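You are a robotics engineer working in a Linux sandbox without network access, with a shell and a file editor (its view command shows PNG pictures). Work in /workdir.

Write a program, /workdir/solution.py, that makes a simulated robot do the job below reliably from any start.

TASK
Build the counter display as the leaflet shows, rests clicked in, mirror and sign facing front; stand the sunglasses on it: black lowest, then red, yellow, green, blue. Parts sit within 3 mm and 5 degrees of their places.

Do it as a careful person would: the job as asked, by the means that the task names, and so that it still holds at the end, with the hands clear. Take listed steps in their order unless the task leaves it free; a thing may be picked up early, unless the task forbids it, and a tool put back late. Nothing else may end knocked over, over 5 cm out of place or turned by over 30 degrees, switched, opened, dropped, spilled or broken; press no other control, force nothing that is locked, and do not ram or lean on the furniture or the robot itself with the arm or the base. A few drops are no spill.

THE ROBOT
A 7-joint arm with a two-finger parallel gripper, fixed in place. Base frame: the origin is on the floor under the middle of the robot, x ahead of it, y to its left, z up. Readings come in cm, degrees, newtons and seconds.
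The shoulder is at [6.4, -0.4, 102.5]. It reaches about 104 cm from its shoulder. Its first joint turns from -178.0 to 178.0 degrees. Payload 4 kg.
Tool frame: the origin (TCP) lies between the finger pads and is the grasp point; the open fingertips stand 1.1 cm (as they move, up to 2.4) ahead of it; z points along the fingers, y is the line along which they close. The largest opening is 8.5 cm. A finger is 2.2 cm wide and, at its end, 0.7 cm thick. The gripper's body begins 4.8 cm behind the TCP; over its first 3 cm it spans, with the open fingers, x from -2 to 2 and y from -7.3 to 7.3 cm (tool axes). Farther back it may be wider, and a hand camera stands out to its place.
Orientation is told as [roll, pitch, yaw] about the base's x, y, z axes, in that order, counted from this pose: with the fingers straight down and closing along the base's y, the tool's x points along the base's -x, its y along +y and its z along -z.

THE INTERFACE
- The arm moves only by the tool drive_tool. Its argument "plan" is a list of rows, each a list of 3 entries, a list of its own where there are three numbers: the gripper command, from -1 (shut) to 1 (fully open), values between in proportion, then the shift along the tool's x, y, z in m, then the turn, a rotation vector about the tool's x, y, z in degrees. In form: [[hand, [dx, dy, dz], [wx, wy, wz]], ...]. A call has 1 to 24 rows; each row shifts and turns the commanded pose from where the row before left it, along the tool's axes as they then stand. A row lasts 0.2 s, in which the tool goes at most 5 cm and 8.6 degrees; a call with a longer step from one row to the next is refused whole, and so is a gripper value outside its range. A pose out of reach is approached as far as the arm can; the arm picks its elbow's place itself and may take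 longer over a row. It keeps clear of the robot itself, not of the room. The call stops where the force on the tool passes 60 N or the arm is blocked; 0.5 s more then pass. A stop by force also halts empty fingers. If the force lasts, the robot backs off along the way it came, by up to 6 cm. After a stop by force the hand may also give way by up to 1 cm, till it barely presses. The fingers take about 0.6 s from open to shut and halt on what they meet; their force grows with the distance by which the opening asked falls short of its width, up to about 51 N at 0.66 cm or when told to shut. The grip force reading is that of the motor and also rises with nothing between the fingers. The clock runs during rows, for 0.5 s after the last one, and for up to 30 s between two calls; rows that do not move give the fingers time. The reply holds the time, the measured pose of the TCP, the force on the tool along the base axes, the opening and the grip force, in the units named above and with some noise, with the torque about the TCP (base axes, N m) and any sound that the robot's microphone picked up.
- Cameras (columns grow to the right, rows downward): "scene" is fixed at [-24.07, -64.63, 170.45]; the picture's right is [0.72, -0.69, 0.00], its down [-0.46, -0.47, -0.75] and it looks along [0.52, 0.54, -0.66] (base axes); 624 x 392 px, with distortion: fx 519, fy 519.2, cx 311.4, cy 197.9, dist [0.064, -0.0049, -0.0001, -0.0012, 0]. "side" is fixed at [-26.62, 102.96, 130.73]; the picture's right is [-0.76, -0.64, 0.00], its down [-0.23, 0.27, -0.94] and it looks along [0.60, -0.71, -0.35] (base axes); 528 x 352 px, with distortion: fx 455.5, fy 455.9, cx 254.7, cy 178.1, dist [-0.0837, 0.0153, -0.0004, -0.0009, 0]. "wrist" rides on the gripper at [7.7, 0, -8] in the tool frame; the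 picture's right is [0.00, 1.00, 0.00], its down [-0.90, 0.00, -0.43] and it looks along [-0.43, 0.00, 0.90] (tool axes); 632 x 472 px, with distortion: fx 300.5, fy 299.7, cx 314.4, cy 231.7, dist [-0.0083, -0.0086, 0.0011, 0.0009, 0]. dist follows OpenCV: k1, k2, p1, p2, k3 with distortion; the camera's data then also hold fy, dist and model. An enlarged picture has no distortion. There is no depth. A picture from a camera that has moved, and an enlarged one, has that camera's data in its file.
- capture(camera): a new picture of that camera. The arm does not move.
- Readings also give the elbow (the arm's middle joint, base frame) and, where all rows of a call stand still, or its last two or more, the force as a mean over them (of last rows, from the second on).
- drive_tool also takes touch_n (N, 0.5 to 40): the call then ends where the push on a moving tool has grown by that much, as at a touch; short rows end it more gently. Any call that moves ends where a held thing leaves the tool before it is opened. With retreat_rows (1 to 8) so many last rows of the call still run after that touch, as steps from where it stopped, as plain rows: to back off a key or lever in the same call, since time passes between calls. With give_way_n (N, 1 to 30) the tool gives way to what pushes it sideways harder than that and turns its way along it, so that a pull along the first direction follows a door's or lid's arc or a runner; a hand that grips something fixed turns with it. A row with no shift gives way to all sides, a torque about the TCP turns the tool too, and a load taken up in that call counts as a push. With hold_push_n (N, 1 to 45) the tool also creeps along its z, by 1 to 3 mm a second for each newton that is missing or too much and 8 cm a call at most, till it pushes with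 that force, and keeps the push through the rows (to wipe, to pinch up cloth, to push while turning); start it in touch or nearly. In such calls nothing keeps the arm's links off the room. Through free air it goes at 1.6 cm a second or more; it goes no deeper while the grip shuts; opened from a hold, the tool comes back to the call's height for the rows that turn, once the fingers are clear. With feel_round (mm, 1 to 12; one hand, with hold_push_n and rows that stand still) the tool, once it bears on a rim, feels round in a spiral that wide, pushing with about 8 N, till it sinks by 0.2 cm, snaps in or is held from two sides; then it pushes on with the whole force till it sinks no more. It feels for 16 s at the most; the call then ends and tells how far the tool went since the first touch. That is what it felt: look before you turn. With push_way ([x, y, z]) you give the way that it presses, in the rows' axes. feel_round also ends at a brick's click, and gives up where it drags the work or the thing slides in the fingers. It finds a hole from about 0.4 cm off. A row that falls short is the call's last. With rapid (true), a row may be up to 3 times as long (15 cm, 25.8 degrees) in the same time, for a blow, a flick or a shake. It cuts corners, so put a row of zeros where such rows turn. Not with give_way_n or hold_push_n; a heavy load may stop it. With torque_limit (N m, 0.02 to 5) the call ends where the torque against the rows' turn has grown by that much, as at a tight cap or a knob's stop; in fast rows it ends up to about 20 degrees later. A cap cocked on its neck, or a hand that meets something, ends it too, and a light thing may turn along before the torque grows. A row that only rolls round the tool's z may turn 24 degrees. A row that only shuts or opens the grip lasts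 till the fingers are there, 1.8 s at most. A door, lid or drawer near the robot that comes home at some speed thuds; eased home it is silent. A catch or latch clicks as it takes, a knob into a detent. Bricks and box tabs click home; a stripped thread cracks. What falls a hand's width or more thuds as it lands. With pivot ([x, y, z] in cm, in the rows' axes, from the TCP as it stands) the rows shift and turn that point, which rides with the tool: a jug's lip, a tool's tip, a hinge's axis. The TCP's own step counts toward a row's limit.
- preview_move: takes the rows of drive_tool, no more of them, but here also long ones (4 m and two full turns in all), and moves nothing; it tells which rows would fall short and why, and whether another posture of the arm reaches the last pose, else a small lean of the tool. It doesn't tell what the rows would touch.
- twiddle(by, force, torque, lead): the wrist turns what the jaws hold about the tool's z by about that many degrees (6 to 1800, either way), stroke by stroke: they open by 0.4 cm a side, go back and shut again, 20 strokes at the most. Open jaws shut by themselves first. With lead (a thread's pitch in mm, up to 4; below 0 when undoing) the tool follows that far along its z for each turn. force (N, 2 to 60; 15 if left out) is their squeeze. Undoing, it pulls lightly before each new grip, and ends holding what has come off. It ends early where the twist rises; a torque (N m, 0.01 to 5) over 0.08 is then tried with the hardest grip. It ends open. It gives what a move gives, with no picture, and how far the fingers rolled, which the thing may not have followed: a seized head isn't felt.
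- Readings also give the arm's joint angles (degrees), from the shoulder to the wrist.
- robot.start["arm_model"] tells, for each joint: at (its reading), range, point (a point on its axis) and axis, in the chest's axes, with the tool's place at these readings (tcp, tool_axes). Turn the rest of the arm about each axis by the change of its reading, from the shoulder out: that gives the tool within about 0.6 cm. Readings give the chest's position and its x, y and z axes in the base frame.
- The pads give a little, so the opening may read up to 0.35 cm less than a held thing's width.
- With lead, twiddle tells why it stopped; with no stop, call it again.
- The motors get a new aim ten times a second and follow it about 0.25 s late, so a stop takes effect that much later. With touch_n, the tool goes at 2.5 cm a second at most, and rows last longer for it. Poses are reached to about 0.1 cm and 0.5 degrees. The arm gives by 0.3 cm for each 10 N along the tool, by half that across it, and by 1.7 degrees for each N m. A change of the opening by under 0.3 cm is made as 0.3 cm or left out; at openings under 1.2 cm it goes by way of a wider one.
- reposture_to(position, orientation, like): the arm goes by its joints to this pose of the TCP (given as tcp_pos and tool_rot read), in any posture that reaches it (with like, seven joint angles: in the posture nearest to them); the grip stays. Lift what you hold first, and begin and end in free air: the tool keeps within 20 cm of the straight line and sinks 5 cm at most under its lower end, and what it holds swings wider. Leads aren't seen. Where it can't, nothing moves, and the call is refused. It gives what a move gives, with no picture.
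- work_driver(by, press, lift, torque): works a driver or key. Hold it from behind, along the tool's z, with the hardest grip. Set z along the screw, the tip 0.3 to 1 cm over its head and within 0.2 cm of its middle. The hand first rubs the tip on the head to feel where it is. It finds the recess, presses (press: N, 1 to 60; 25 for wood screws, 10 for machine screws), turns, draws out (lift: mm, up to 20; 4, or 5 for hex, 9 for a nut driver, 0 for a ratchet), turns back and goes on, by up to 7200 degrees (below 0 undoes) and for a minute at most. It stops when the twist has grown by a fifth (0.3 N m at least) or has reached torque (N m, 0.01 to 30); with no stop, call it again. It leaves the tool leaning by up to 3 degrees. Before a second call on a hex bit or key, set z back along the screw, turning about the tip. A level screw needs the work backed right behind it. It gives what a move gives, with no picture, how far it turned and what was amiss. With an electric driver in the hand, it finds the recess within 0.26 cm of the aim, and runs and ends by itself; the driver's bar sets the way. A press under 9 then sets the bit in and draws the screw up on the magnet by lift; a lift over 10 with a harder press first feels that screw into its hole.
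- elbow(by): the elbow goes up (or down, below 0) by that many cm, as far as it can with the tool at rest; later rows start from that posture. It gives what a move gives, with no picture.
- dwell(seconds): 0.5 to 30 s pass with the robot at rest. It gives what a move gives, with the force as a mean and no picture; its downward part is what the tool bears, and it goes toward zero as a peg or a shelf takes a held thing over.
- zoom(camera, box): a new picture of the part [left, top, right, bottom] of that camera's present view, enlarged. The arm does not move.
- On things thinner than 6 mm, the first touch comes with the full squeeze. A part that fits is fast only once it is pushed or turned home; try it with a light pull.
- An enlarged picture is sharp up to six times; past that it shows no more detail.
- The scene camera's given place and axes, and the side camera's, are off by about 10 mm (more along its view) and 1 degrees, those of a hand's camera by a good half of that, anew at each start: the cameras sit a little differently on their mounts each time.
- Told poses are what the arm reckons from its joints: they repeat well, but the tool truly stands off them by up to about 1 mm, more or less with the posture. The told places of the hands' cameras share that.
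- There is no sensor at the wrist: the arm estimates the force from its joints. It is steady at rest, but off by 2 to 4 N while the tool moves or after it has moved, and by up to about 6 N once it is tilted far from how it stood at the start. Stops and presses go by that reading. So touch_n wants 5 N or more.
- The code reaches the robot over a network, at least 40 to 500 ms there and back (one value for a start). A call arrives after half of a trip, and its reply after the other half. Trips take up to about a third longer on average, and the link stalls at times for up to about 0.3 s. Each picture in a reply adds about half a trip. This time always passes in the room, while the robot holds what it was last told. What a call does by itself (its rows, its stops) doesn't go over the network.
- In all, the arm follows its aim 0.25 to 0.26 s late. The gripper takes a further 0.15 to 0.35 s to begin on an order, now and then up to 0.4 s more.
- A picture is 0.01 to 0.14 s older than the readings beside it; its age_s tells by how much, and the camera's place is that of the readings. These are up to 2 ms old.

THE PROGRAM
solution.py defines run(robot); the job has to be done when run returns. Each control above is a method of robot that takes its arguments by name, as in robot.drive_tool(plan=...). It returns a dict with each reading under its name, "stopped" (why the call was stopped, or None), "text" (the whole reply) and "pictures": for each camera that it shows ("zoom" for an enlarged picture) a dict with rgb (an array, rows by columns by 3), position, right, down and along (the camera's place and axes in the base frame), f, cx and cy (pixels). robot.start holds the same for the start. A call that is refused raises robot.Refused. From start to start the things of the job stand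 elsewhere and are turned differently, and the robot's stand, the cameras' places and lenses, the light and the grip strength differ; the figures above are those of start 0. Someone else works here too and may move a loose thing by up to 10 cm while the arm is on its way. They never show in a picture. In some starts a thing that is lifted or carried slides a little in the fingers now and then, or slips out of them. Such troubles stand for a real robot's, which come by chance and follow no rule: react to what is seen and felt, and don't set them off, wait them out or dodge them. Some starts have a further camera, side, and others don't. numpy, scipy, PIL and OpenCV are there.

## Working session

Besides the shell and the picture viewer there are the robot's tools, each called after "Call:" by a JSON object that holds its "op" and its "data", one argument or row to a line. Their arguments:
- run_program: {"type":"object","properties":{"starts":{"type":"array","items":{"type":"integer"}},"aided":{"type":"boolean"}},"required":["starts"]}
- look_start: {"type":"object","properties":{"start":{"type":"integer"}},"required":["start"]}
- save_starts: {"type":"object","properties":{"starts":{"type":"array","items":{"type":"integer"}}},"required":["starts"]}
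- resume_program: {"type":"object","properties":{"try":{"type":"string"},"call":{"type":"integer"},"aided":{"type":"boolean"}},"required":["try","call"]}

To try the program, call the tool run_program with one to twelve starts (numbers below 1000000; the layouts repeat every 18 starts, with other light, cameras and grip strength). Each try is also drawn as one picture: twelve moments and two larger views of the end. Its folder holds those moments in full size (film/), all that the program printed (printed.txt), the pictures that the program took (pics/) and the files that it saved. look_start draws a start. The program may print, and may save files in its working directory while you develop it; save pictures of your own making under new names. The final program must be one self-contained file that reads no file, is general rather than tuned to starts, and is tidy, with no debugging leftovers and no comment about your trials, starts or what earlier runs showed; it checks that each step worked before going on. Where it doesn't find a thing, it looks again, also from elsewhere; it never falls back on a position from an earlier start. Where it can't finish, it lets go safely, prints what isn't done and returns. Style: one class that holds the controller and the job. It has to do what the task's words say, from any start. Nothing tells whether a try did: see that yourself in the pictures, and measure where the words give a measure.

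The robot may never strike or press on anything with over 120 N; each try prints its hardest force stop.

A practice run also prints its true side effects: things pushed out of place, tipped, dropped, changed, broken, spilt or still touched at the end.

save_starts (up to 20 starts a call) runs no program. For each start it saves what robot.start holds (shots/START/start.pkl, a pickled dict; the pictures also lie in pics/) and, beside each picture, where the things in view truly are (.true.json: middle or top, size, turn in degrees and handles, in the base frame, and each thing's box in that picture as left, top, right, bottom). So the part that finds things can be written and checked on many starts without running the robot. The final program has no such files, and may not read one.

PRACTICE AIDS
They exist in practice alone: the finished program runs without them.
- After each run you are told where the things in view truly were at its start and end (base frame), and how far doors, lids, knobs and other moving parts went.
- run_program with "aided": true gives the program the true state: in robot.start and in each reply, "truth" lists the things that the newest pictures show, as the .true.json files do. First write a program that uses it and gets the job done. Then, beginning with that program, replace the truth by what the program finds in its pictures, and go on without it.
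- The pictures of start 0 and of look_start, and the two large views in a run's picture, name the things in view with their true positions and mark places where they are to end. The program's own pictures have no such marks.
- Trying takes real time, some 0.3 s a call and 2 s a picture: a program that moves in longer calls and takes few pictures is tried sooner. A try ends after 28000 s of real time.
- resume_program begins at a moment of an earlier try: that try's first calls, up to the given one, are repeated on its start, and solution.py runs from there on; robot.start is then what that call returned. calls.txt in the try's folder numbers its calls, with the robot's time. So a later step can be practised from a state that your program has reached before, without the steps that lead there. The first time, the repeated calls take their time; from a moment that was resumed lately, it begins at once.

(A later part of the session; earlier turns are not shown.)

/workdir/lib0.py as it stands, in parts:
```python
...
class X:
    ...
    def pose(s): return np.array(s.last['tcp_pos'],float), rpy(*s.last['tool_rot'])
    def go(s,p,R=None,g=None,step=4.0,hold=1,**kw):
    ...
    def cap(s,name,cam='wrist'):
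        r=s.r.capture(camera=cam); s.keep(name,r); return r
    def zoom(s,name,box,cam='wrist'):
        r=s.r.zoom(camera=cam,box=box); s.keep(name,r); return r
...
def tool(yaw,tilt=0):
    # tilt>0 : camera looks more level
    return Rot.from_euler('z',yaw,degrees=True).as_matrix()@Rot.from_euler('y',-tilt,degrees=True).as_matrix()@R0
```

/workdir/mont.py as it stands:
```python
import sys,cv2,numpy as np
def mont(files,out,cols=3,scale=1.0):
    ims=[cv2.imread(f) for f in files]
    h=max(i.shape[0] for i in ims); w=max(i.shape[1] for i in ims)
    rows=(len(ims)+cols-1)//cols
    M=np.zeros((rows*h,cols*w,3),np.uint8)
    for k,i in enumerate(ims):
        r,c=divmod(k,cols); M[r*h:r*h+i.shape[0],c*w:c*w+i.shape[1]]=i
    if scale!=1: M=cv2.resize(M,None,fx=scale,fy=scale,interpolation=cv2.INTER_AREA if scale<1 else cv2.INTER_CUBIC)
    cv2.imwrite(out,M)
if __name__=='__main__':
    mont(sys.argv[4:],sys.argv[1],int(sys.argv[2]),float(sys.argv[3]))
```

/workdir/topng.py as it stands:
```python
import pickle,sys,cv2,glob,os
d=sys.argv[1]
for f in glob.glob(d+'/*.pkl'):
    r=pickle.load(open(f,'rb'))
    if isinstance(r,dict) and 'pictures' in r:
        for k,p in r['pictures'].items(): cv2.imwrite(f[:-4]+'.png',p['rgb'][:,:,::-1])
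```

View /workdir/v/a.png

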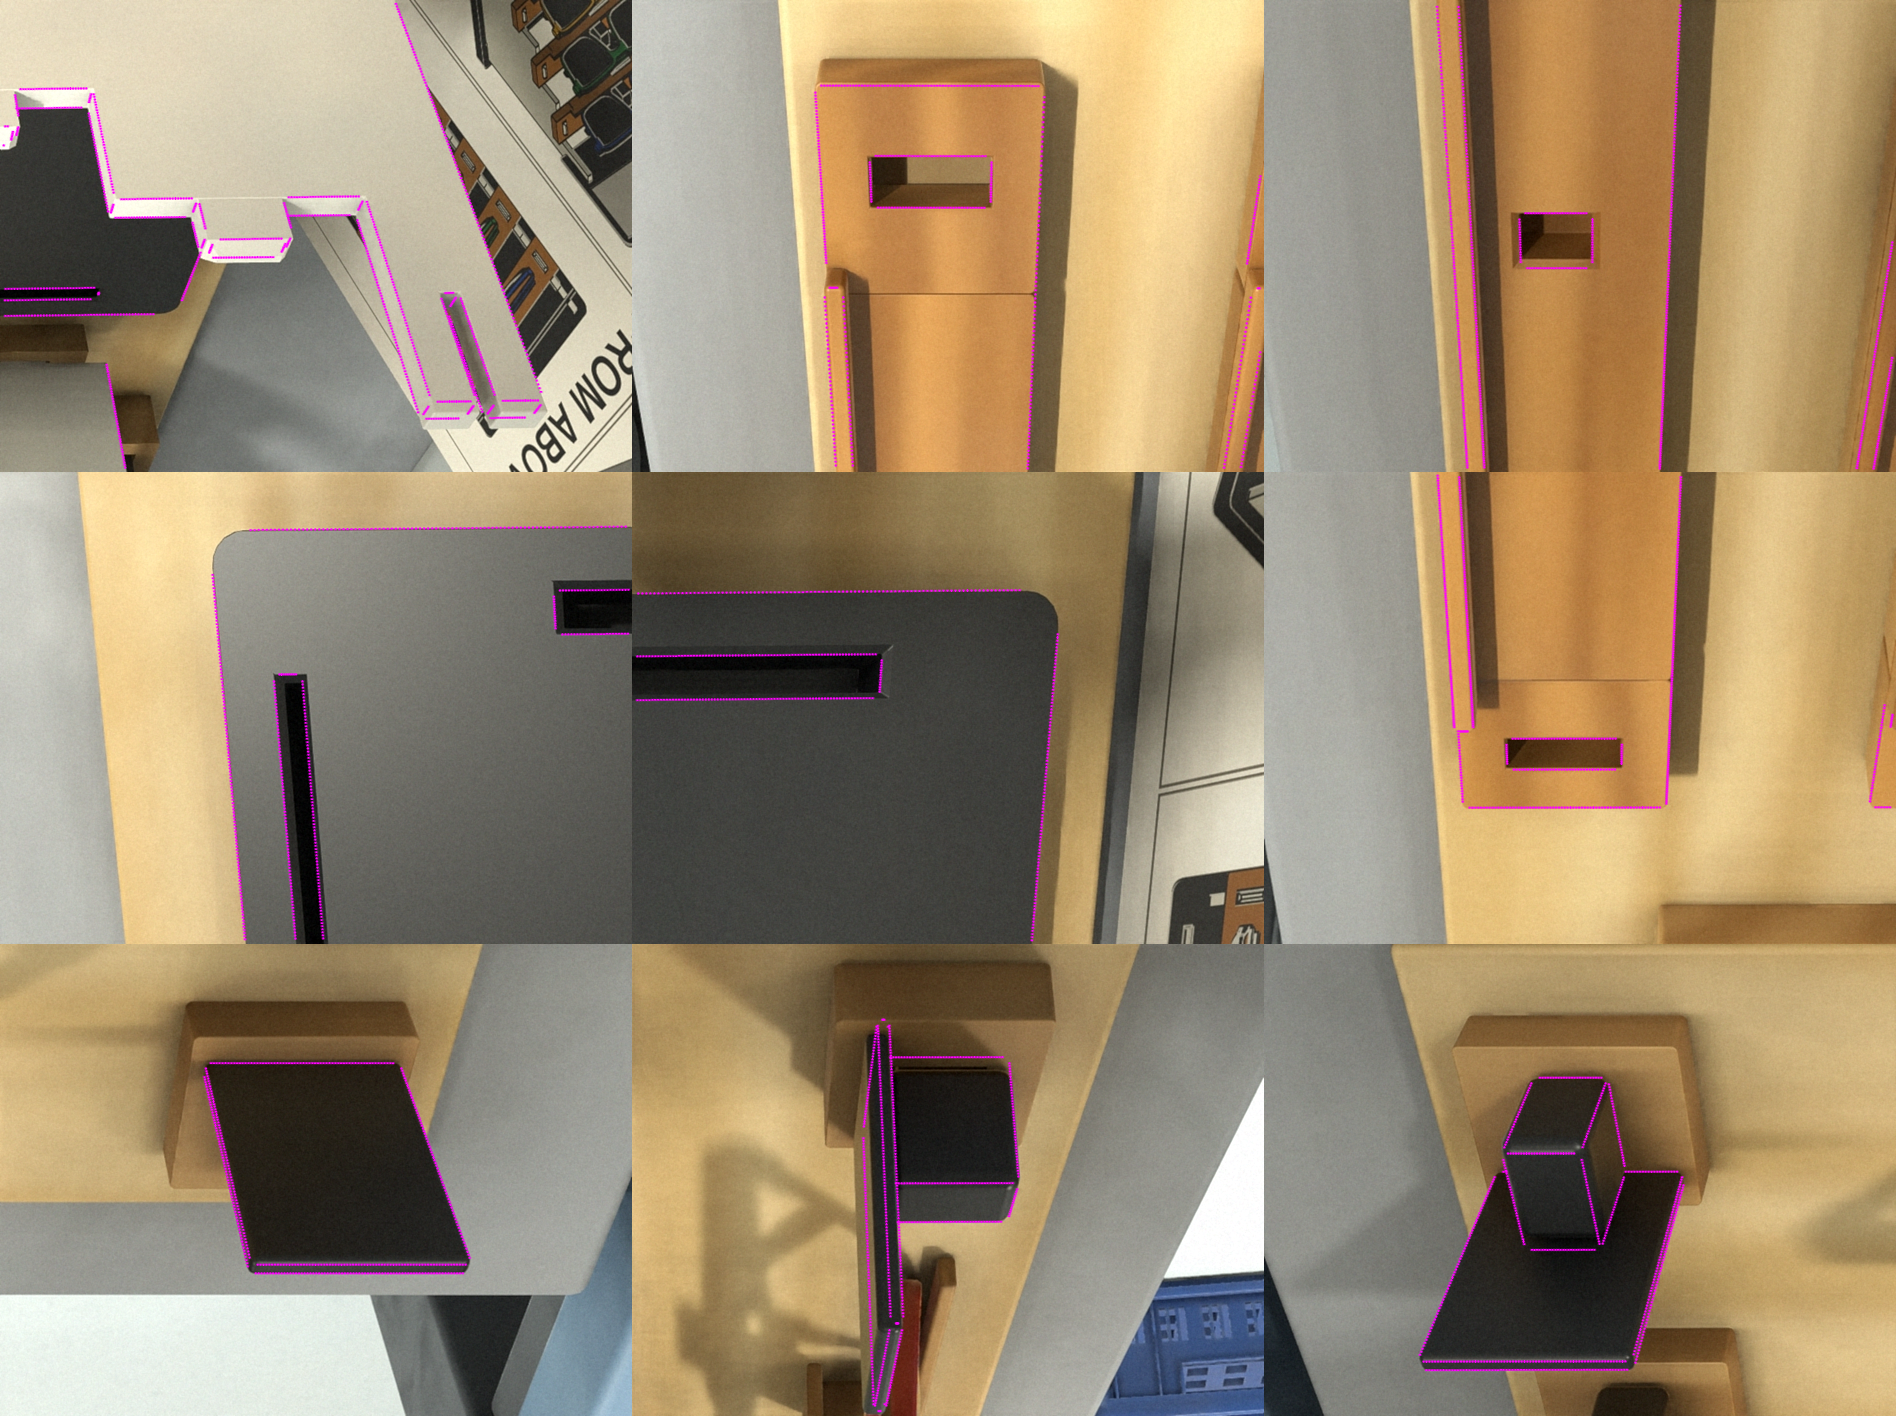

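```bash
cd /workdir; cat >> lib0.py <<'E'
def show(tag,r):
    print(tag,r['tcp_pos'],r['tool_rot'],'F',r['force'],'M',r['moment'],'w',r['width'],r['grip_force'],'t',r['t'],r['stopped'],[l for l in r['text'].split('\n') if l.split(':')[0] not in('t','tcp_pos','tool_rot','force','moment','width','grip_force','joint angles','elbow','chest position','chest axes')])
def fixzoom(x,name,cam,P,half):
    p=x.r.start['pictures'][cam]; d=np.array(P)-p['position']; z=d@p['along']
    u=p['cx']+p['f']*(d@p['right'])/z; v=p['cy']+p['f']*(d@p['down'])/z; h=p['f']*half/z; H,W=p['rgb'].shape[:2]
    return x.zoom(name,[int(max(0,u-h)),int(max(0,v-h*H/W)),int(min(W,u+h)),int(min(H,v+h*H/W))],cam)
E
cat lib0.py > solution.py; cat >> solution.py <<'E'
def run(robot):
    x=X(robot)
    x.go([45,30,112],tool(-90))
    x.go([50,10,100],tool(-90),hold=0)
    Z=[1,[0,0,0],[0,0,0]]
    def cp(tag):
        p=robot.zoom(camera='wrist',box=[0,0,632,472]); q=p['pictures']['zoom']; print('   cam',q['position'],q['right'],q['along'],q['f'],q['cx'],q['cy'],q['rgb'].shape,p['text'])
    cp('a')
    for i in range(3): show('zero',robot.drive_tool(plan=[Z]))
    show('dwell',robot.dwell(seconds=2)); cp('b')
    for i in range(5): show('x+.03',robot.drive_tool(plan=[[1,[0.0003,0,0],[0,0,0]]]))
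    for i in range(5): show('y+.05',robot.drive_tool(plan=[[1,[0,0.0005,0],[0,0,0]]]))
    for i in range(4): show('y-.1',robot.drive_tool(plan=[[1,[0,-0.001,0],[0,0,0]]]))
    for i in range(4): show('rz.2',robot.drive_tool(plan=[[1,[0,0,0],[0,0,.2]]]))
    for i in range(4): show('rx.2',robot.drive_tool(plan=[[1,[0,0,0],[.2,0,0]]]))
    for i in range(3): show('dn2',robot.drive_tool(plan=[[1,[0,0,.005],[0,0,0]]]*4))
    for i in range(3): show('up2',robot.drive_tool(plan=[[1,[0,0,-.005],[0,0,0]]]*4))
    for g in(0.5,0,-.5,-.7,-.8,-1):
        x.last=robot.drive_tool(plan=[[g,[0,0,0],[0,0,0]]]); show('g%s'%g,x.last)
        if g in(0,-.7,-1): x.cap('grip%s'%g)
E
```

```text
(no output)
```

Call:
{"op": "run_program", "data": {
  "starts": [0]
}}

```text
start 0: the program ran to its end; ended at 44 s after 45 calls; force stops 0; side effects: none; picture: runs/006_start0/film.png
truly, at the start (base frame, cm): stepped side middle [50.1, 21.2, 84.3], turned -90.0 degrees; stepped side middle [50.1, -6.2, 84.3], turned -90.0 degrees; display shelf middle [34.8, 35.5, 75.6], turned -90.0 degrees; black display sunglasses middle [53.1, -17.7, 77.3], turned -90.0 degrees; display shelf middle [40.8, 35.5, 75.6], turned -90.0 degrees; red display sunglasses middle [35.1, -17.7, 77.3], turned -90.0 degrees; display shelf middle [46.8, 35.5, 75.6], turned -90.0 degrees; yellow display sunglasses middle [59.1, -17.7, 77.3], turned -90.0 degrees; display shelf middle [52.8, 35.5, 75.6], turned -90.0 degrees; green display sunglasses middle [41.1, -17.7, 77.3], turned -90.0 degrees; display shelf middle [58.8, 35.5, 75.6], turned -90.0 degrees; blue display sunglasses middle [47.1, -17.7, 77.3], turned -90.0 degrees; display mirror middle [64.8, -21.0, 80.5], turned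 -90.0 degrees; name sign middle [64.8, 35.5, 76.7], turned -90.0 degrees; nose rest middle [35.3, -30.5, 77.6], turned -90.0 degrees; nose rest middle [41.3, -30.5, 77.6], turned -90.0 degrees
truly, at the end (base frame, cm): stepped side middle [50.1, 21.2, 84.3], turned -90.0 degrees; stepped side middle [50.1, -6.2, 84.3], turned -90.0 degrees; display shelf middle [34.8, 35.5, 75.6], turned -90.0 degrees; black display sunglasses middle [53.1, -17.7, 77.3], turned -90.0 degrees; display shelf middle [40.8, 35.5, 75.6], turned -90.0 degrees; red display sunglasses middle [35.1, -17.7, 77.3], turned -90.0 degrees; display shelf middle [46.8, 35.5, 75.6], turned -90.0 degrees; yellow display sunglasses middle [59.1, -17.7, 77.3], turned -90.0 degrees; display shelf middle [52.8, 35.5, 75.6], turned -90.0 degrees; green display sunglasses middle [41.1, -17.7, 77.3], turned -90.0 degrees; display shelf middle [58.8, 35.5, 75.6], turned -90.0 degrees; blue display sunglasses middle [47.1, -17.7, 77.3], turned -90.0 degrees; display mirror middle [64.8, -21.0, 80.5], turned -90.0 degrees; name sign middle [64.8, 35.5, 76.7], turned -90.0 degrees; nose rest middle [35.3, -30.5, 77.6], turned -90.0 degrees; nose rest middle [41.3, -30.5, 77.6], turned -90.0 degrees
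10.0, -100.0]"]
rx.2 [49.89, 10.09, 100.12] [-0.6, -0.1, -90.9] F [0.8, -0.8, 0.2] M [0.04, -0.17, 0.09] w 8.53 0.0 t 29.0 None ["joints allow a turn about the tool's z of: [310.0, -100.0]"]
dn2 [49.88, 10.14, 98.08] [-0.6, -0.2, -90.8] F [1.4, 0.4, 0.9] M [0.03, -0.01, 0.13] w 8.53 0.1 t 30.3 None ["joints allow a turn about the tool's z of: [310.0, -100.0]"]
dn2 [49.81, 10.1, 96.04] [-0.6, -0.2, -90.8] F [0.3, -0.6, 1.9] M [0.18, -0.08, 0.0] w 8.53 0.1 t 31.7 None ["joints allow a turn about the tool's z of: [310.0, -100.0]"]
dn2 [49.78, 10.05, 94.1] [-0.6, -0.1, -90.8] F [0.5, 0.7, 0.8] M [0.01, -0.02, 0.25] w 8.53 0.1 t 33.1 None ["joints allow a turn about the tool's z of: [310.0, -160.0]"]
up2 [49.85, 10.13, 96.14] [-0.5, -0.1, -90.8] F [0.6, 0.3, -1.8] M [0.06, -0.17, -0.02] w 8.53 0.0 t 34.5 None ["joints allow a turn about the tool's z of: [310.0, -100.0]"]
up2 [49.85, 10.1, 98.09] [-0.5, -0.1, -90.8] F [-1.2, -0.3, -2.6] M [0.08, -0.38, -0.09] w 8.53 0.0 t 35.9 None ["joints allow a turn about the tool's z of: [310.0, -100.0]"]
up2 [49.93, 10.08, 100.11] [-0.5, -0.1, -90.8] F [-0.4, -0.5, -0.7] M [0.23, -0.15, 0.06] w 8.53 0.0 t 37.2 None ["joints allow a turn about the tool's z of: [310.0, -100.0]"]
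g0.5 [49.87, 10.13, 100.1] [-0.5, -0.1, -90.8] F [-0.8, -0.4, -0.7] M [0.22, -0.2, 0.08] w 6.41 0.1 t 38.4 None ['mean force: [-0.74, -0.35, -0.66]', "joints allow a turn about the tool's z of: [310.0, -100.0]"]
g0 [49.87, 10.13, 100.1] [-0.5, -0.1, -90.8] F [-0.9, -0.4, -0.6] M [0.22, -0.23, 0.1] w 4.21 0.1 t 39.6 None ['mean force: [-0.82, -0.32, -0.66]', "joints allow a turn about the tool's z of: [310.0, -100.0]"]
g-0.5 [49.87, 10.13, 100.1] [-0.5, -0.1, -90.8] F [-0.8, -0.3, -0.7] M [0.19, -0.22, 0.11] w 2.12 0.2 t 40.9 None ['mean force: [-0.81, -0.3, -0.66]', "joints allow a turn about the tool's z of: [310.0, -100.0]"]
g-0.7 [49.87, 10.13, 100.1] [-0.5, -0.1, -90.8] F [-0.8, -0.3, -0.6] M [0.22, -0.21, 0.09] w 1.33 0.0 t 42.1 None ['mean force: [-0.83, -0.31, -0.64]', "joints allow a turn about the tool's z of: [310.0, -100.0]"]
g-0.8 [49.87, 10.13, 100.1] [-0.5, -0.1, -90.8] F [-0.8, -0.3, -0.6] M [0.18, -0.21, 0.1] w 0.84 0.2 t 43.1 None ['mean force: [-0.83, -0.31, -0.62]', "joints allow a turn about the tool's z of: [310.0, -100.0]"]
g-1 [49.87, 10.13, 100.1] [-0.5, -0.1, -90.8] F [-0.8, -0.3, -0.6] M [0.2, -0.2, 0.1] w 0.0 35.4 t 44.3 None ['mean force: [-0.84, -0.3, -0.62]', "joints allow a turn about the tool's z of: [310.0, -100.0]"]
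```

```bash
cd /workdir; d=runs/006_start0; cut -c1-150 $d/printed.txt | sed 's/ None .*//' | head -32; python3 topng.py $d; python3 mont.py v/a.png 3 1 $d/grip{0,-0.7,-1}.png
```

```text
go [ 45.  30. 112.] -> [44.97, 29.96, 112.0] [-0.1, 0.1, -90.0] F [-0.2, 0.9, 0.4] w 8.53 t 3.2 [] [47.7, 25.2, 18.6, 61.2, -7.9, 94.7, 58.6]
go [ 50.  10. 100.] -> [50.1, 10.01, 100.14] [0.2, -0.2, -89.9] F [0.5, 0.2, 0.2] w 8.53 t 5.7 [] [28.3, 22.1, 22.3, 88.6, -8.5, 70.8, 85.5]
   cam [ 50.13  17.76 108.18] [1.     0.0024 0.0025] [ 0.0033 -0.4334 -0.9012] 285.4 315.4 232.7 (472, 632, 3) 0.95 times; it has an f, cx and cy of i
zero [50.0, 9.94, 100.1] [0.2, -0.2, -89.9] F [1.1, 0.7, -0.4] M [-0.11, -0.05, 0.05] w 8.53 0.0 t 7.3
zero [50.0, 9.95, 100.11] [0.2, -0.2, -89.9] F [1.1, 0.8, -0.4] M [-0.13, -0.05, 0.09] w 8.53 0.1 t 8.1
zero [50.0, 9.95, 100.11] [0.2, -0.2, -89.9] F [1.1, 0.8, -0.4] M [-0.12, -0.05, 0.06] w 8.53 0.1 t 9.0
dwell [50.0, 9.95, 100.11] [0.2, -0.2, -89.9] F [1.0, 0.9, -0.5] M [-0.14, -0.06, 0.05] w 8.53 0.0 t 11.5
   cam [ 50.06  17.7  108.16] [1.     0.0023 0.0024] [ 0.0032 -0.4333 -0.9013] 285.4 315.4 232.7 (472, 632, 3) 0.95 times; it has an f, cx and cy of i
x+.03 [50.0, 9.95, 100.11] [0.2, -0.2, -89.9] F [1.1, 0.9, -0.4] M [-0.13, -0.05, 0.05] w 8.53 0.0 t 12.4
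x+.03 [50.08, 10.01, 100.13] [0.2, -0.2, -89.9] F [0.8, -0.2, -0.1] M [0.09, -0.14, 0.04] w 8.53 0.0 t 13.2
x+.03 [50.08, 10.0, 100.12] [0.2, -0.2, -89.9] F [0.9, -0.3, -0.1] M [0.09, -0.14, 0.04] w 8.53 0.1 t 13.9
x+.03 [49.99, 10.08, 100.12] [0.2, -0.2, -89.9] F [1.4, -0.2, 0.0] M [0.21, -0.09, 0.09] w 8.53 0.2 t 14.7
x+.03 [50.0, 10.07, 100.13] [0.2, -0.2, -89.9] F [1.3, -0.2, 0.0] M [0.2, -0.11, 0.07] w 8.53 0.0 t 15.5
y+.05 [50.07, 10.16, 100.12] [0.2, -0.2, -89.9] F [0.7, -0.3, 0.8] M [0.24, -0.13, 0.09] w 8.53 0.0 t 16.3
y+.05 [50.18, 10.09, 100.11] [0.2, -0.2, -89.9] F [0.0, 0.6, 0.7] M [0.13, -0.28, 0.09] w 8.53 0.0 t 17.1
y+.05 [50.17, 10.1, 100.1] [0.2, -0.2, -89.9] F [-0.1, 0.6, 0.6] M [0.11, -0.28, 0.11] w 8.53 0.0 t 17.8
y+.05 [50.22, 10.16, 100.14] [0.2, -0.2, -89.9] F [-0.5, 0.5, 0.7] M [0.03, -0.27, 0.06] w 8.53 0.0 t 18.6
y+.05 [50.31, 10.07, 100.11] [0.2, -0.2, -89.9] F [0.1, 0.9, 0.5] M [-0.01, -0.19, 0.06] w 8.53 0.2 t 19.4
y-.1 [50.14, 10.08, 100.1] [0.2, -0.2, -89.9] F [0.8, 1.0, 0.4] M [0.04, -0.12, 0.08] w 8.53 0.2 t 20.2
y-.1 [50.14, 10.08, 100.1] [0.2, -0.2, -89.9] F [0.8, 1.0, 0.4] M [0.01, -0.1, 0.07] w 8.53 0.1 t 21.0
y-.1 [50.01, 10.07, 100.11] [0.2, -0.2, -89.9] F [1.2, 0.9, 0.3] M [-0.04, -0.01, -0.02] w 8.53 0.1 t 21.9
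y-.1 [49.85, 10.08, 100.1] [0.2, -0.2, -89.9] F [1.6, 0.6, 0.2] M [-0.02, 0.12, 0.05] w 8.53 0.0 t 22.7
rz.2 [49.86, 10.07, 100.12] [0.2, -0.2, -90.4] F [1.7, 0.6, 0.0] M [0.0, 0.16, 0.07] w 8.53 0.0 t 23.5
rz.2 [49.86, 10.07, 100.11] [0.2, -0.2, -90.4] F [1.8, 0.6, 0.0] M [0.0, 0.2, 0.1] w 8.53 0.1 t 24.3
rz.2 [49.86, 10.07, 100.12] [0.2, -0.2, -90.4] F [1.7, 0.7, -0.1] M [-0.02, 0.18, 0.09] w 8.53 0.0 t 25.1
rz.2 [49.86, 10.07, 100.12] [0.2, -0.2, -90.9] F [1.4, 0.3, 0.1] M [0.03, 0.06, 0.04] w 8.53 0.0 t 25.9
rx.2 [49.86, 10.07, 100.12] [0.2, -0.2, -90.9] F [1.4, 0.3, 0.0] M [0.04, 0.06, 0.03] w 8.53 0.0 t 26.6
rx.2 [49.9, 10.06, 100.08] [-0.3, -0.2, -90.9] F [1.4, -0.2, 0.1] M [0.03, -0.08, 0.11] w 8.53 0.0 t 27.4
rx.2 [49.86, 10.09, 100.08] [-0.2, -0.2, -90.9] F [1.6, 0.1, 0.6] M [-0.02, -0.03, 0.09] w 8.53 0.1 t 28.2
rx.2 [49.89, 10.09, 100.12] [-0.6, -0.1, -90.9] F [0.8, -0.8, 0.2] M [0.04, -0.17, 0.09] w 8.53 0.0 t 29.0
dn2 [49.88, 10.14, 98.08] [-0.6, -0.2, -90.8] F [1.4, 0.4, 0.9] M [0.03, -0.01, 0.13] w 8.53 0.1 t 30.3
dn2 [49.81, 10.1, 96.04] [-0.6, -0.2, -90.8] F [0.3, -0.6, 1.9] M [0.18, -0.08, 0.0] w 8.53 0.1 t 31.7
```

View /workdir/v/a.png

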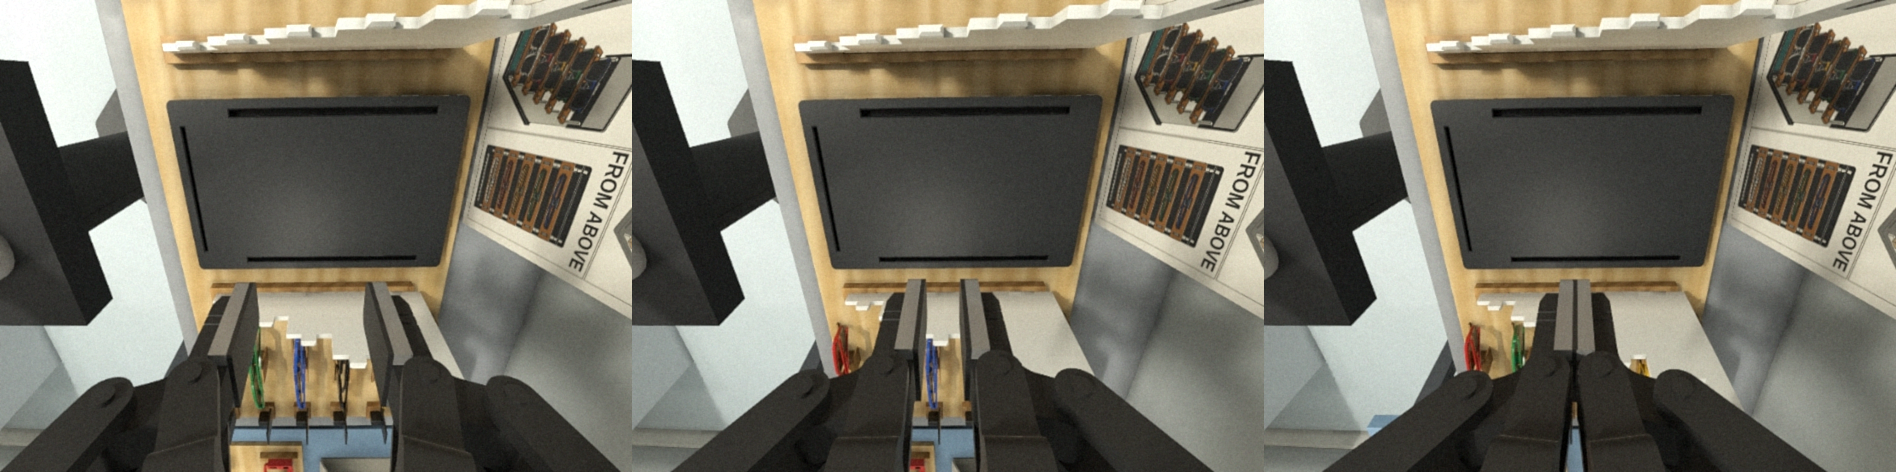

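```bash
cd /workdir; cat >> lib0.py <<'E'
def gw(w): return w/8.5*2-1
def grip(x,w):
    x.g=max(-1,gw(w)); x.last=x.r.drive_tool(plan=[[x.g,[0,0,0],[0,0,0]]]*2); show('grip',x.last)
def fine(x,p,R,**kw):
    x.go(p,R,**kw)
    if np.linalg.norm(x.pose()[0]-p)>.07: x.go(p,R,**kw)
E
cat lib0.py > solution.py; cat >> solution.py <<'E'
def run(robot):
    x=X(robot)
    R=tool(0)
    x.go([53.9,21.2,104],R,g=gw(3))
    fine(x,[53.9,21.2,92],R); x.cap('s_pre')
    fine(x,[53.9,21.2,85.5],R,step=1.5); x.cap('s_at')
    grip(x,0); x.cap('s_grip')
    x.go([53.9,21.2,95.5],R,step=1.5); x.cap('s_up')
    show('w',robot.dwell(seconds=1))
    fixzoom(x,'s_side','side',[50,21.2,89],16); fixzoom(x,'s_scene','scene',[50,21.2,89],16)
    fine(x,[53.9,21.2,87.2],R,step=1.5)
    show('touch',x.go([53.9,21.2,85.3],R,step=.3,touch_n=8))
    grip(x,3)
    x.go([53.9,21.2,104],R)
    R=tool(-90)
    x.go([60,30,104],R)
    fine(x,[64.8,35.5,85],R,g=gw(2)); x.cap('n_pre')
    fine(x,[64.8,35.5,79.3],R,step=1.5); grip(x,0); x.cap('n_grip')
    x.go([64.8,35.5,84],R,step=1.5); x.cap('n_up')
    fixzoom(x,'n_side','side',[64.8,35.5,81],11)
    fine(x,[64.8,35.5,81],R,step=1.5)
    show('touch',x.go([64.8,35.5,79.1],R,step=.3,touch_n=8))
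    grip(x,2)
    x.go([62,35.5,104],R)
    x.go([62,-21,104],R)
    fine(x,[64.8,-21,92],R,g=gw(2)); x.cap('m_pre')
    fine(x,[64.8,-21,86],R,step=1.5); grip(x,0); x.cap('m_grip')
    x.go([64.8,-21,95],R,step=1.5); x.cap('m_up')
    fixzoom(x,'m_scene','scene',[64.8,-21,89],13)
    fine(x,[64.8,-21,88.5],R,step=1.5)
    show('touch',x.go([64.8,-21,85.8],R,step=.3,touch_n=8))
    grip(x,2)
    x.go([62,-21,100],R)
    fine(x,[36.15,-30.5,88],R,g=gw(2)); x.cap('r_pre')
    fine(x,[36.15,-30.5,80.8],R,step=1.5); grip(x,0); x.cap('r_grip')
    x.go([36.15,-30.5,85],R,step=1.5); x.cap('r_up')
    fixzoom(x,'r_scene','scene',[36,-30.5,82],9)
    fine(x,[36.15,-30.5,82.2],R,step=1.5)
    show('touch',x.go([36.15,-30.5,80.6],R,step=.3,touch_n=8))
    grip(x,2)
    x.go([36,-30,95],R)
E
```

```text
(no output)
```

Call:
{"op": "run_program", "data": {
  "starts": [0]
}}

```text
start 0: the program ran to its end; ended at 78 s after 60 calls; force stops 0; side effects: none; picture: runs/007_start0/film.png
truly, at the start (base frame, cm): stepped side middle [50.1, 21.2, 84.3], turned -90.0 degrees; stepped side middle [50.1, -6.2, 84.3], turned -90.0 degrees; display shelf middle [34.8, 35.5, 75.6], turned -90.0 degrees; black display sunglasses middle [53.1, -17.7, 77.3], turned -90.0 degrees; display shelf middle [40.8, 35.5, 75.6], turned -90.0 degrees; red display sunglasses middle [35.1, -17.7, 77.3], turned -90.0 degrees; display shelf middle [46.8, 35.5, 75.6], turned -90.0 degrees; yellow display sunglasses middle [59.1, -17.7, 77.3], turned -90.0 degrees; display shelf middle [52.8, 35.5, 75.6], turned -90.0 degrees; green display sunglasses middle [41.1, -17.7, 77.3], turned -90.0 degrees; display shelf middle [58.8, 35.5, 75.6], turned -90.0 degrees; blue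 display sunglasses middle [47.1, -17.7, 77.3], turned -90.0 degrees; display mirror middle [64.8, -21.0, 80.5], turned -90.0 degrees; name sign middle [64.8, 35.5, 76.7], turned -90.0 degrees; nose rest middle [35.3, -30.5, 77.6], turned -90.0 degrees; nose rest middle [41.3, -30.5, 77.6], turned -90.0 degrees
truly, at the end (base frame, cm): stepped side middle [50.1, 21.2, 84.3], turned -90.0 degrees; stepped side middle [50.1, -6.2, 84.3], turned -90.0 degrees; display shelf middle [34.8, 35.5, 75.6], turned -90.0 degrees; black display sunglasses middle [53.1, -17.7, 77.3], turned -90.0 degrees; display shelf middle [40.8, 35.5, 75.6], turned -90.0 degrees; red display sunglasses middle [35.1, -17.7, 77.3], turned -90.0 degrees; display shelf middle [46.8, 35.5, 75.6], turned -90.0 degrees; yellow display sunglasses middle [59.1, -17.7, 77.3], turned -90.0 degrees; display shelf middle [52.8, 35.5, 75.6], turned -90.0 degrees; green display sunglasses middle [41.1, -17.7, 77.3], turned -90.0 degrees; display shelf middle [58.8, 35.5, 75.6], turned -90.0 degrees; blue display sunglasses middle [47.1, -17.7, 77.3], turned -90.0 degrees; display mirror middle [64.6, -21.0, 80.5], turned -90.0 degrees; name sign middle [64.8, 35.5, 76.7], turned -90.0 degrees; nose rest middle [35.3, -30.5, 77.6], turned -90.0 degrees; nose rest middle [41.3, -30.5, 77.6], turned -90.0 degrees
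9.8, 72.4, 51.5, -56.0, 96.5, 135.4]
go [ 64.8 -21.   88.5] -> [64.83, -21.01, 88.5] [0.2, -0.1, -89.8] F [1.2, 0.0, 0.3] w 0.29 t 57.4 [] [5.3, 63.7, 71.3, 59.2, -58.2, 88.7, 139.4]
go [ 64.8 -21.   85.8] -> [64.88, -20.97, 86.0] [0.1, 0.1, -89.9] F [-1.2, 1.7, 5.5] w 0.29 t 60.2 [] [5.6, 65.7, 71.0, 60.8, -59.8, 86.7, 140.3]
touch [64.88, -20.97, 86.0] [0.1, 0.1, -89.9] F [-1.2, 1.7, 5.5] M [0.58, -0.12, 0.06] w 0.29 45.4 t 60.2 None ["joints allow a turn about the tool's z of: [320.0, -40.0]"]
grip [64.88, -20.97, 86.0] [0.1, 0.1, -89.9] F [-0.2, 0.1, 1.6] M [0.01, -0.19, 0.1] w 2.0 0.0 t 61.8 None ['mean force: [-0.29, 0.2, 1.66]', "joints allow a turn about the tool's z of: [320.0, -40.0]"]
go [ 62. -21. 100.] -> [61.95, -21.01, 99.82] [-0.3, -0.1, -90.0] F [0.0, 0.3, 0.8] w 2.0 t 63.4 [] [4.5, 55.2, 75.3, 53.6, -53.5, 99.9, 137.8]
go [ 36.15 -30.5   88.  ] -> [36.21, -30.43, 87.96] [0.3, -0.2, -89.9] F [0.5, 0.5, 0.3] w 2.0 t 65.8 [] [-7.6, 36.8, 57.8, 106.0, -36.9, 57.9, 171.1]
go [ 36.15 -30.5   88.  ] -> [36.16, -30.49, 87.95] [-0.2, 0.1, -90.4] F [0.5, 0.3, 0.7] w 2.0 t 66.7 [] [-8.6, 36.6, 56.4, 105.4, -35.7, 58.0, 169.5]
go [ 36.15 -30.5   80.8 ] -> [36.13, -30.54, 80.8] [0.2, 0.2, -90.0] F [0.5, 0.5, 1.2] w 2.0 t 68.6 [] [-23.6, 37.9, 32.6, 109.2, -30.3, 41.7, 164.0]
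grip [36.14, -30.54, 80.81] [0.2, 0.2, -90.0] F [0.9, 0.5, 1.1] M [-0.11, -0.08, -0.06] w 0.29 45.0 t 70.2 None ['mean force: [0.61, 0.47, 1.14]', "joints allow a turn about the tool's z of: [360.0, -100.0]"]
go [ 36.15 -30.5   85.  ] -> [36.19, -30.43, 84.98] [-0.1, -0.2, -90.0] F [-0.6, -0.3, -0.5] w 0.29 t 71.7 [] [-22.9, 32.8, 32.3, 107.2, -23.1, 46.6, 157.3]
go [ 36.15 -30.5   82.2 ] -> [36.15, -30.53, 82.2] [-0.1, -0.2, -90.0] F [1.2, 0.1, 1.4] w 0.29 t 73.1 [] [-24.9, 35.6, 29.9, 108.6, -25.2, 42.3, 159.0]
go [ 36.15 -30.5   80.6 ] -> [36.19, -30.51, 80.77] [0.2, 0.1, -90.0] F [0.2, -0.8, 7.0] w 0.29 t 75.0 [] [-28.0, 36.6, 25.7, 109.1, -24.3, 39.7, 158.2]
touch [36.19, -30.51, 80.77] [0.2, 0.1, -90.0] F [0.2, -0.8, 7.0] M [0.21, -0.24, 0.12] w 0.29 45.1 t 75.0 None ["joints allow a turn about the tool's z of: [360.0, -100.0]"]
grip [36.17, -30.49, 80.77] [0.0, 0.2, -90.0] F [0.1, -0.5, 2.7] M [0.17, -0.16, 0.06] w 2.0 0.0 t 76.8 None ['mean force: [0.1, -0.46, 2.71]', "joints allow a turn about the tool's z of: [360.0, -100.0]"]
go [ 36. -30.  95.] -> [35.89, -29.99, 94.83] [0.1, 0.2, -90.0] F [0.9, 0.0, -1.2] w 2.0 t 78.4 [] [-21.9, 22.9, 32.7, 100.0, -14.1, 61.2, 149.3]
```

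```bash
cd /workdir; d=runs/007_start0; cut -c1-130 $d/printed.txt | sed 's/ None .*//' | head -42; python3 topng.py $d; python3 mont.py v/a.png 3 1 $d/{s_side,s_scene,n_side,m_scene,r_scene,s_up,n_up,m_up,r_up}.png
```

```text
go [ 53.9  21.2 104. ] -> [53.91, 21.11, 104.0] [0.2, 0.0, 0.1] F [0.5, 0.0, 0.2] w 3.04 t 2.1 [] [25.8, 30.0, 4.2, 67.2, -2.3, 82
go [53.9 21.2 92. ] -> [53.8, 21.18, 92.01] [-0.3, -0.1, 0.1] F [0.5, 0.0, 1.2] w 3.04 t 3.7 [] [26.2, 35.0, 3.8, 81.5, -2.1, 63.6
go [53.9 21.2 92. ] -> [53.96, 21.23, 91.94] [-0.1, 0.1, -0.2] F [-0.2, -0.1, 1.8] w 3.04 t 4.7 [] [26.0, 35.2, 3.8, 81.1, -2.4, 6
go [53.9 21.2 85.5] -> [53.92, 21.21, 85.5] [-0.1, 0.1, -0.2] F [-0.2, -1.0, 3.0] w 3.04 t 6.5 [] [25.3, 39.8, 2.6, 86.0, -2.0, 54
grip [53.92, 21.2, 85.51] [0.3, -0.3, -0.2] F [0.4, -0.7, 5.5] M [0.08, 0.36, 0.11] w 0.61 49.9 t 8.0
go [53.9 21.2 95.5] -> [53.92, 21.22, 95.54] [0.0, 0.1, 0.1] F [0.0, 1.0, -2.5] w 0.61 t 10.4 [] [25.2, 33.2, 2.6, 77.7, -1.6, 69.
w [53.92, 21.22, 95.54] [0.0, 0.1, 0.1] F [0.0, 1.0, -2.6] M [-0.01, -0.01, 0.02] w 0.61 49.8 t 12.1
go [53.9 21.2 87.2] -> [53.86, 21.2, 87.17] [0.0, 0.1, 0.1] F [1.1, 1.5, -0.5] w 0.61 t 14.3 [] [25.4, 38.4, 2.8, 85.1, -2.1, 56.6
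go [53.9 21.2 85.3] -> [53.99, 21.27, 85.52] [0.0, -0.3, 0.1] F [0.6, 0.2, 1.5] w 0.61 t 16.4 [] [25.3, 39.6, 2.5, 86.2, -1.9, 53.
touch [53.99, 21.27, 85.52] [0.0, -0.3, 0.1] F [0.6, 0.2, 1.5] M [-0.04, -0.39, 0.09] w 0.61 49.7 t 16.4
grip [53.93, 21.17, 85.32] [-0.3, 0.0, 0.1] F [0.5, 0.8, 0.1] M [-0.05, -0.18, 0.12] w 2.99 0.0 t 17.8
go [ 53.9  21.2 104. ] -> [53.91, 21.18, 104.12] [0.0, -0.1, 0.1] F [-0.4, 0.9, 0.2] w 2.99 t 19.6 [] [26.0, 30.0, 4.1, 67.0, -2.0
go [ 60.  30. 104.] -> [60.07, 29.95, 103.84] [-0.4, 0.2, -90.4] F [-0.2, -0.5, 0.3] w 2.99 t 22.8 [] [35.2, 47.2, 21.5, 37.2, -16
go [64.8 35.5 85. ] -> [64.85, 35.55, 85.01] [0.0, 0.1, -90.1] F [-0.2, -0.3, 0.7] w 2.0 t 24.8 [] [36.5, 63.9, 20.4, 36.5, -18.5,
go [64.8 35.5 85. ] -> [64.77, 35.48, 85.08] [0.1, 0.1, -89.6] F [-0.2, 0.4, 0.8] w 2.0 t 25.8 [] [36.5, 63.6, 20.3, 37.1, -18.4, 
go [64.8 35.5 79.3] -> [64.76, 35.62, 79.43] [1.0, -0.2, -90.0] F [-3.3, -0.4, 6.1] w 2.0 t 27.4 [] [37.5, 66.0, 19.7, 42.5, -18.1
go [64.8 35.5 79.3] -> [64.8, 35.62, 79.5] [0.7, 0.1, -89.8] F [-4.7, 1.6, 6.0] w 2.0 t 28.4 [] [37.1, 66.2, 19.4, 41.9, -18.3, 73
grip [64.83, 35.49, 79.55] [0.3, 0.2, -89.8] F [-4.4, 0.2, 6.6] M [-0.01, -0.64, 0.1] w 0.29 45.8 t 29.8
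go [64.8 35.5 84. ] -> [65.01, 35.3, 83.59] [-1.1, -0.2, -90.5] F [0.6, 0.2, -1.2] w 0.29 t 31.3 [] [35.5, 65.9, 19.0, 34.5, -17.8
go [64.8 35.5 81. ] -> [64.77, 35.58, 81.04] [0.0, -0.1, -90.0] F [-0.2, 0.1, -0.1] w 0.29 t 32.8 [] [37.2, 65.9, 20.9, 39.6, -19.
go [64.8 35.5 81. ] -> [64.74, 35.5, 80.96] [0.0, -0.1, -90.0] F [0.2, 0.0, -0.3] w 0.29 t 33.8 [] [37.1, 65.9, 20.9, 39.9, -19.4,
STOP stopped in row 8: the force on the tool changed by as much as was asked; the commanded pose now lies on the row's line, as fa
go [64.8 35.5 79.1] -> [64.78, 35.51, 79.53] [0.2, 0.1, -90.0] F [-0.5, 0.5, 1.4] w 0.29 t 36.1 [] [37.2, 66.5, 20.4, 41.2, -19.4,
touch [64.78, 35.51, 79.53] [0.2, 0.1, -90.0] F [-0.5, 0.5, 1.4] M [0.1, -0.27, 0.11] w 0.29 45.5 t 36.1 stopped in row 8: the for
grip [64.77, 35.54, 79.55] [0.4, 0.0, -89.9] F [-2.5, -0.3, 1.5] M [0.25, -0.43, 0.18] w 2.0 0.1 t 37.4
go [ 62.   35.5 104. ] -> [61.97, 35.34, 103.89] [0.2, 0.3, -90.0] F [1.6, 0.6, -0.3] w 2.0 t 43.0 [] [34.0, 62.7, 77.5, 2.3, -76.
go [ 62. -21. 104.] -> [62.08, -20.98, 104.34] [-0.5, -0.2, -90.0] F [0.5, 0.5, -0.1] w 2.0 t 47.3 [] [1.3, 53.0, 73.9, 44.9, -52.
go [ 64.8 -21.   92. ] -> [64.86, -20.97, 91.98] [0.1, -0.1, -89.9] F [0.8, 0.0, 0.0] w 2.0 t 48.9 [] [4.6, 61.8, 72.8, 55.5, -57.
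go [ 64.8 -21.   92. ] -> [64.79, -21.03, 91.99] [0.1, -0.2, -89.9] F [0.9, -0.4, 0.3] w 2.0 t 49.9 [] [4.6, 61.8, 72.8, 55.7, -57
go [ 64.8 -21.   86. ] -> [64.79, -20.97, 85.99] [-0.3, 0.2, -90.4] F [0.6, -0.4, 0.8] w 2.0 t 51.6 [] [5.5, 65.8, 71.2, 60.5, -59
grip [64.83, -20.93, 85.98] [-0.1, 0.2, -90.2] F [0.7, -0.5, 0.9] M [0.19, -0.16, 0.1] w 0.29 45.5 t 53.1
go [ 64.8 -21.   95. ] -> [64.74, -21.07, 95.04] [-0.2, 0.2, -90.2] F [0.8, 0.3, -1.0] w 0.29 t 55.4 [] [3.0, 59.8, 72.4, 51.5, -5
go [ 64.8 -21.   88.5] -> [64.83, -21.01, 88.5] [0.2, -0.1, -89.8] F [1.2, 0.0, 0.3] w 0.29 t 57.4 [] [5.3, 63.7, 71.3, 59.2, -58.
go [ 64.8 -21.   85.8] -> [64.88, -20.97, 86.0] [0.1, 0.1, -89.9] F [-1.2, 1.7, 5.5] w 0.29 t 60.2 [] [5.6, 65.7, 71.0, 60.8, -59.
touch [64.88, -20.97, 86.0] [0.1, 0.1, -89.9] F [-1.2, 1.7, 5.5] M [0.58, -0.12, 0.06] w 0.29 45.4 t 60.2
grip [64.88, -20.97, 86.0] [0.1, 0.1, -89.9] F [-0.2, 0.1, 1.6] M [0.01, -0.19, 0.1] w 2.0 0.0 t 61.8
go [ 62. -21. 100.] -> [61.95, -21.01, 99.82] [-0.3, -0.1, -90.0] F [0.0, 0.3, 0.8] w 2.0 t 63.4 [] [4.5, 55.2, 75.3, 53.6, -53.5,
go [ 36.15 -30.5   88.  ] -> [36.21, -30.43, 87.96] [0.3, -0.2, -89.9] F [0.5, 0.5, 0.3] w 2.0 t 65.8 [] [-7.6, 36.8, 57.8, 106.0,
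go [ 36.15 -30.5   88.  ] -> [36.16, -30.49, 87.95] [-0.2, 0.1, -90.4] F [0.5, 0.3, 0.7] w 2.0 t 66.7 [] [-8.6, 36.6, 56.4, 105.4,
go [ 36.15 -30.5   80.8 ] -> [36.13, -30.54, 80.8] [0.2, 0.2, -90.0] F [0.5, 0.5, 1.2] w 2.0 t 68.6 [] [-23.6, 37.9, 32.6, 109.2, 
grip [36.14, -30.54, 80.81] [0.2, 0.2, -90.0] F [0.9, 0.5, 1.1] M [-0.11, -0.08, -0.06] w 0.29 45.0 t 70.2
go [ 36.15 -30.5   85.  ] -> [36.19, -30.43, 84.98] [-0.1, -0.2, -90.0] F [-0.6, -0.3, -0.5] w 0.29 t 71.7 [] [-22.9, 32.8, 32.3, 
```

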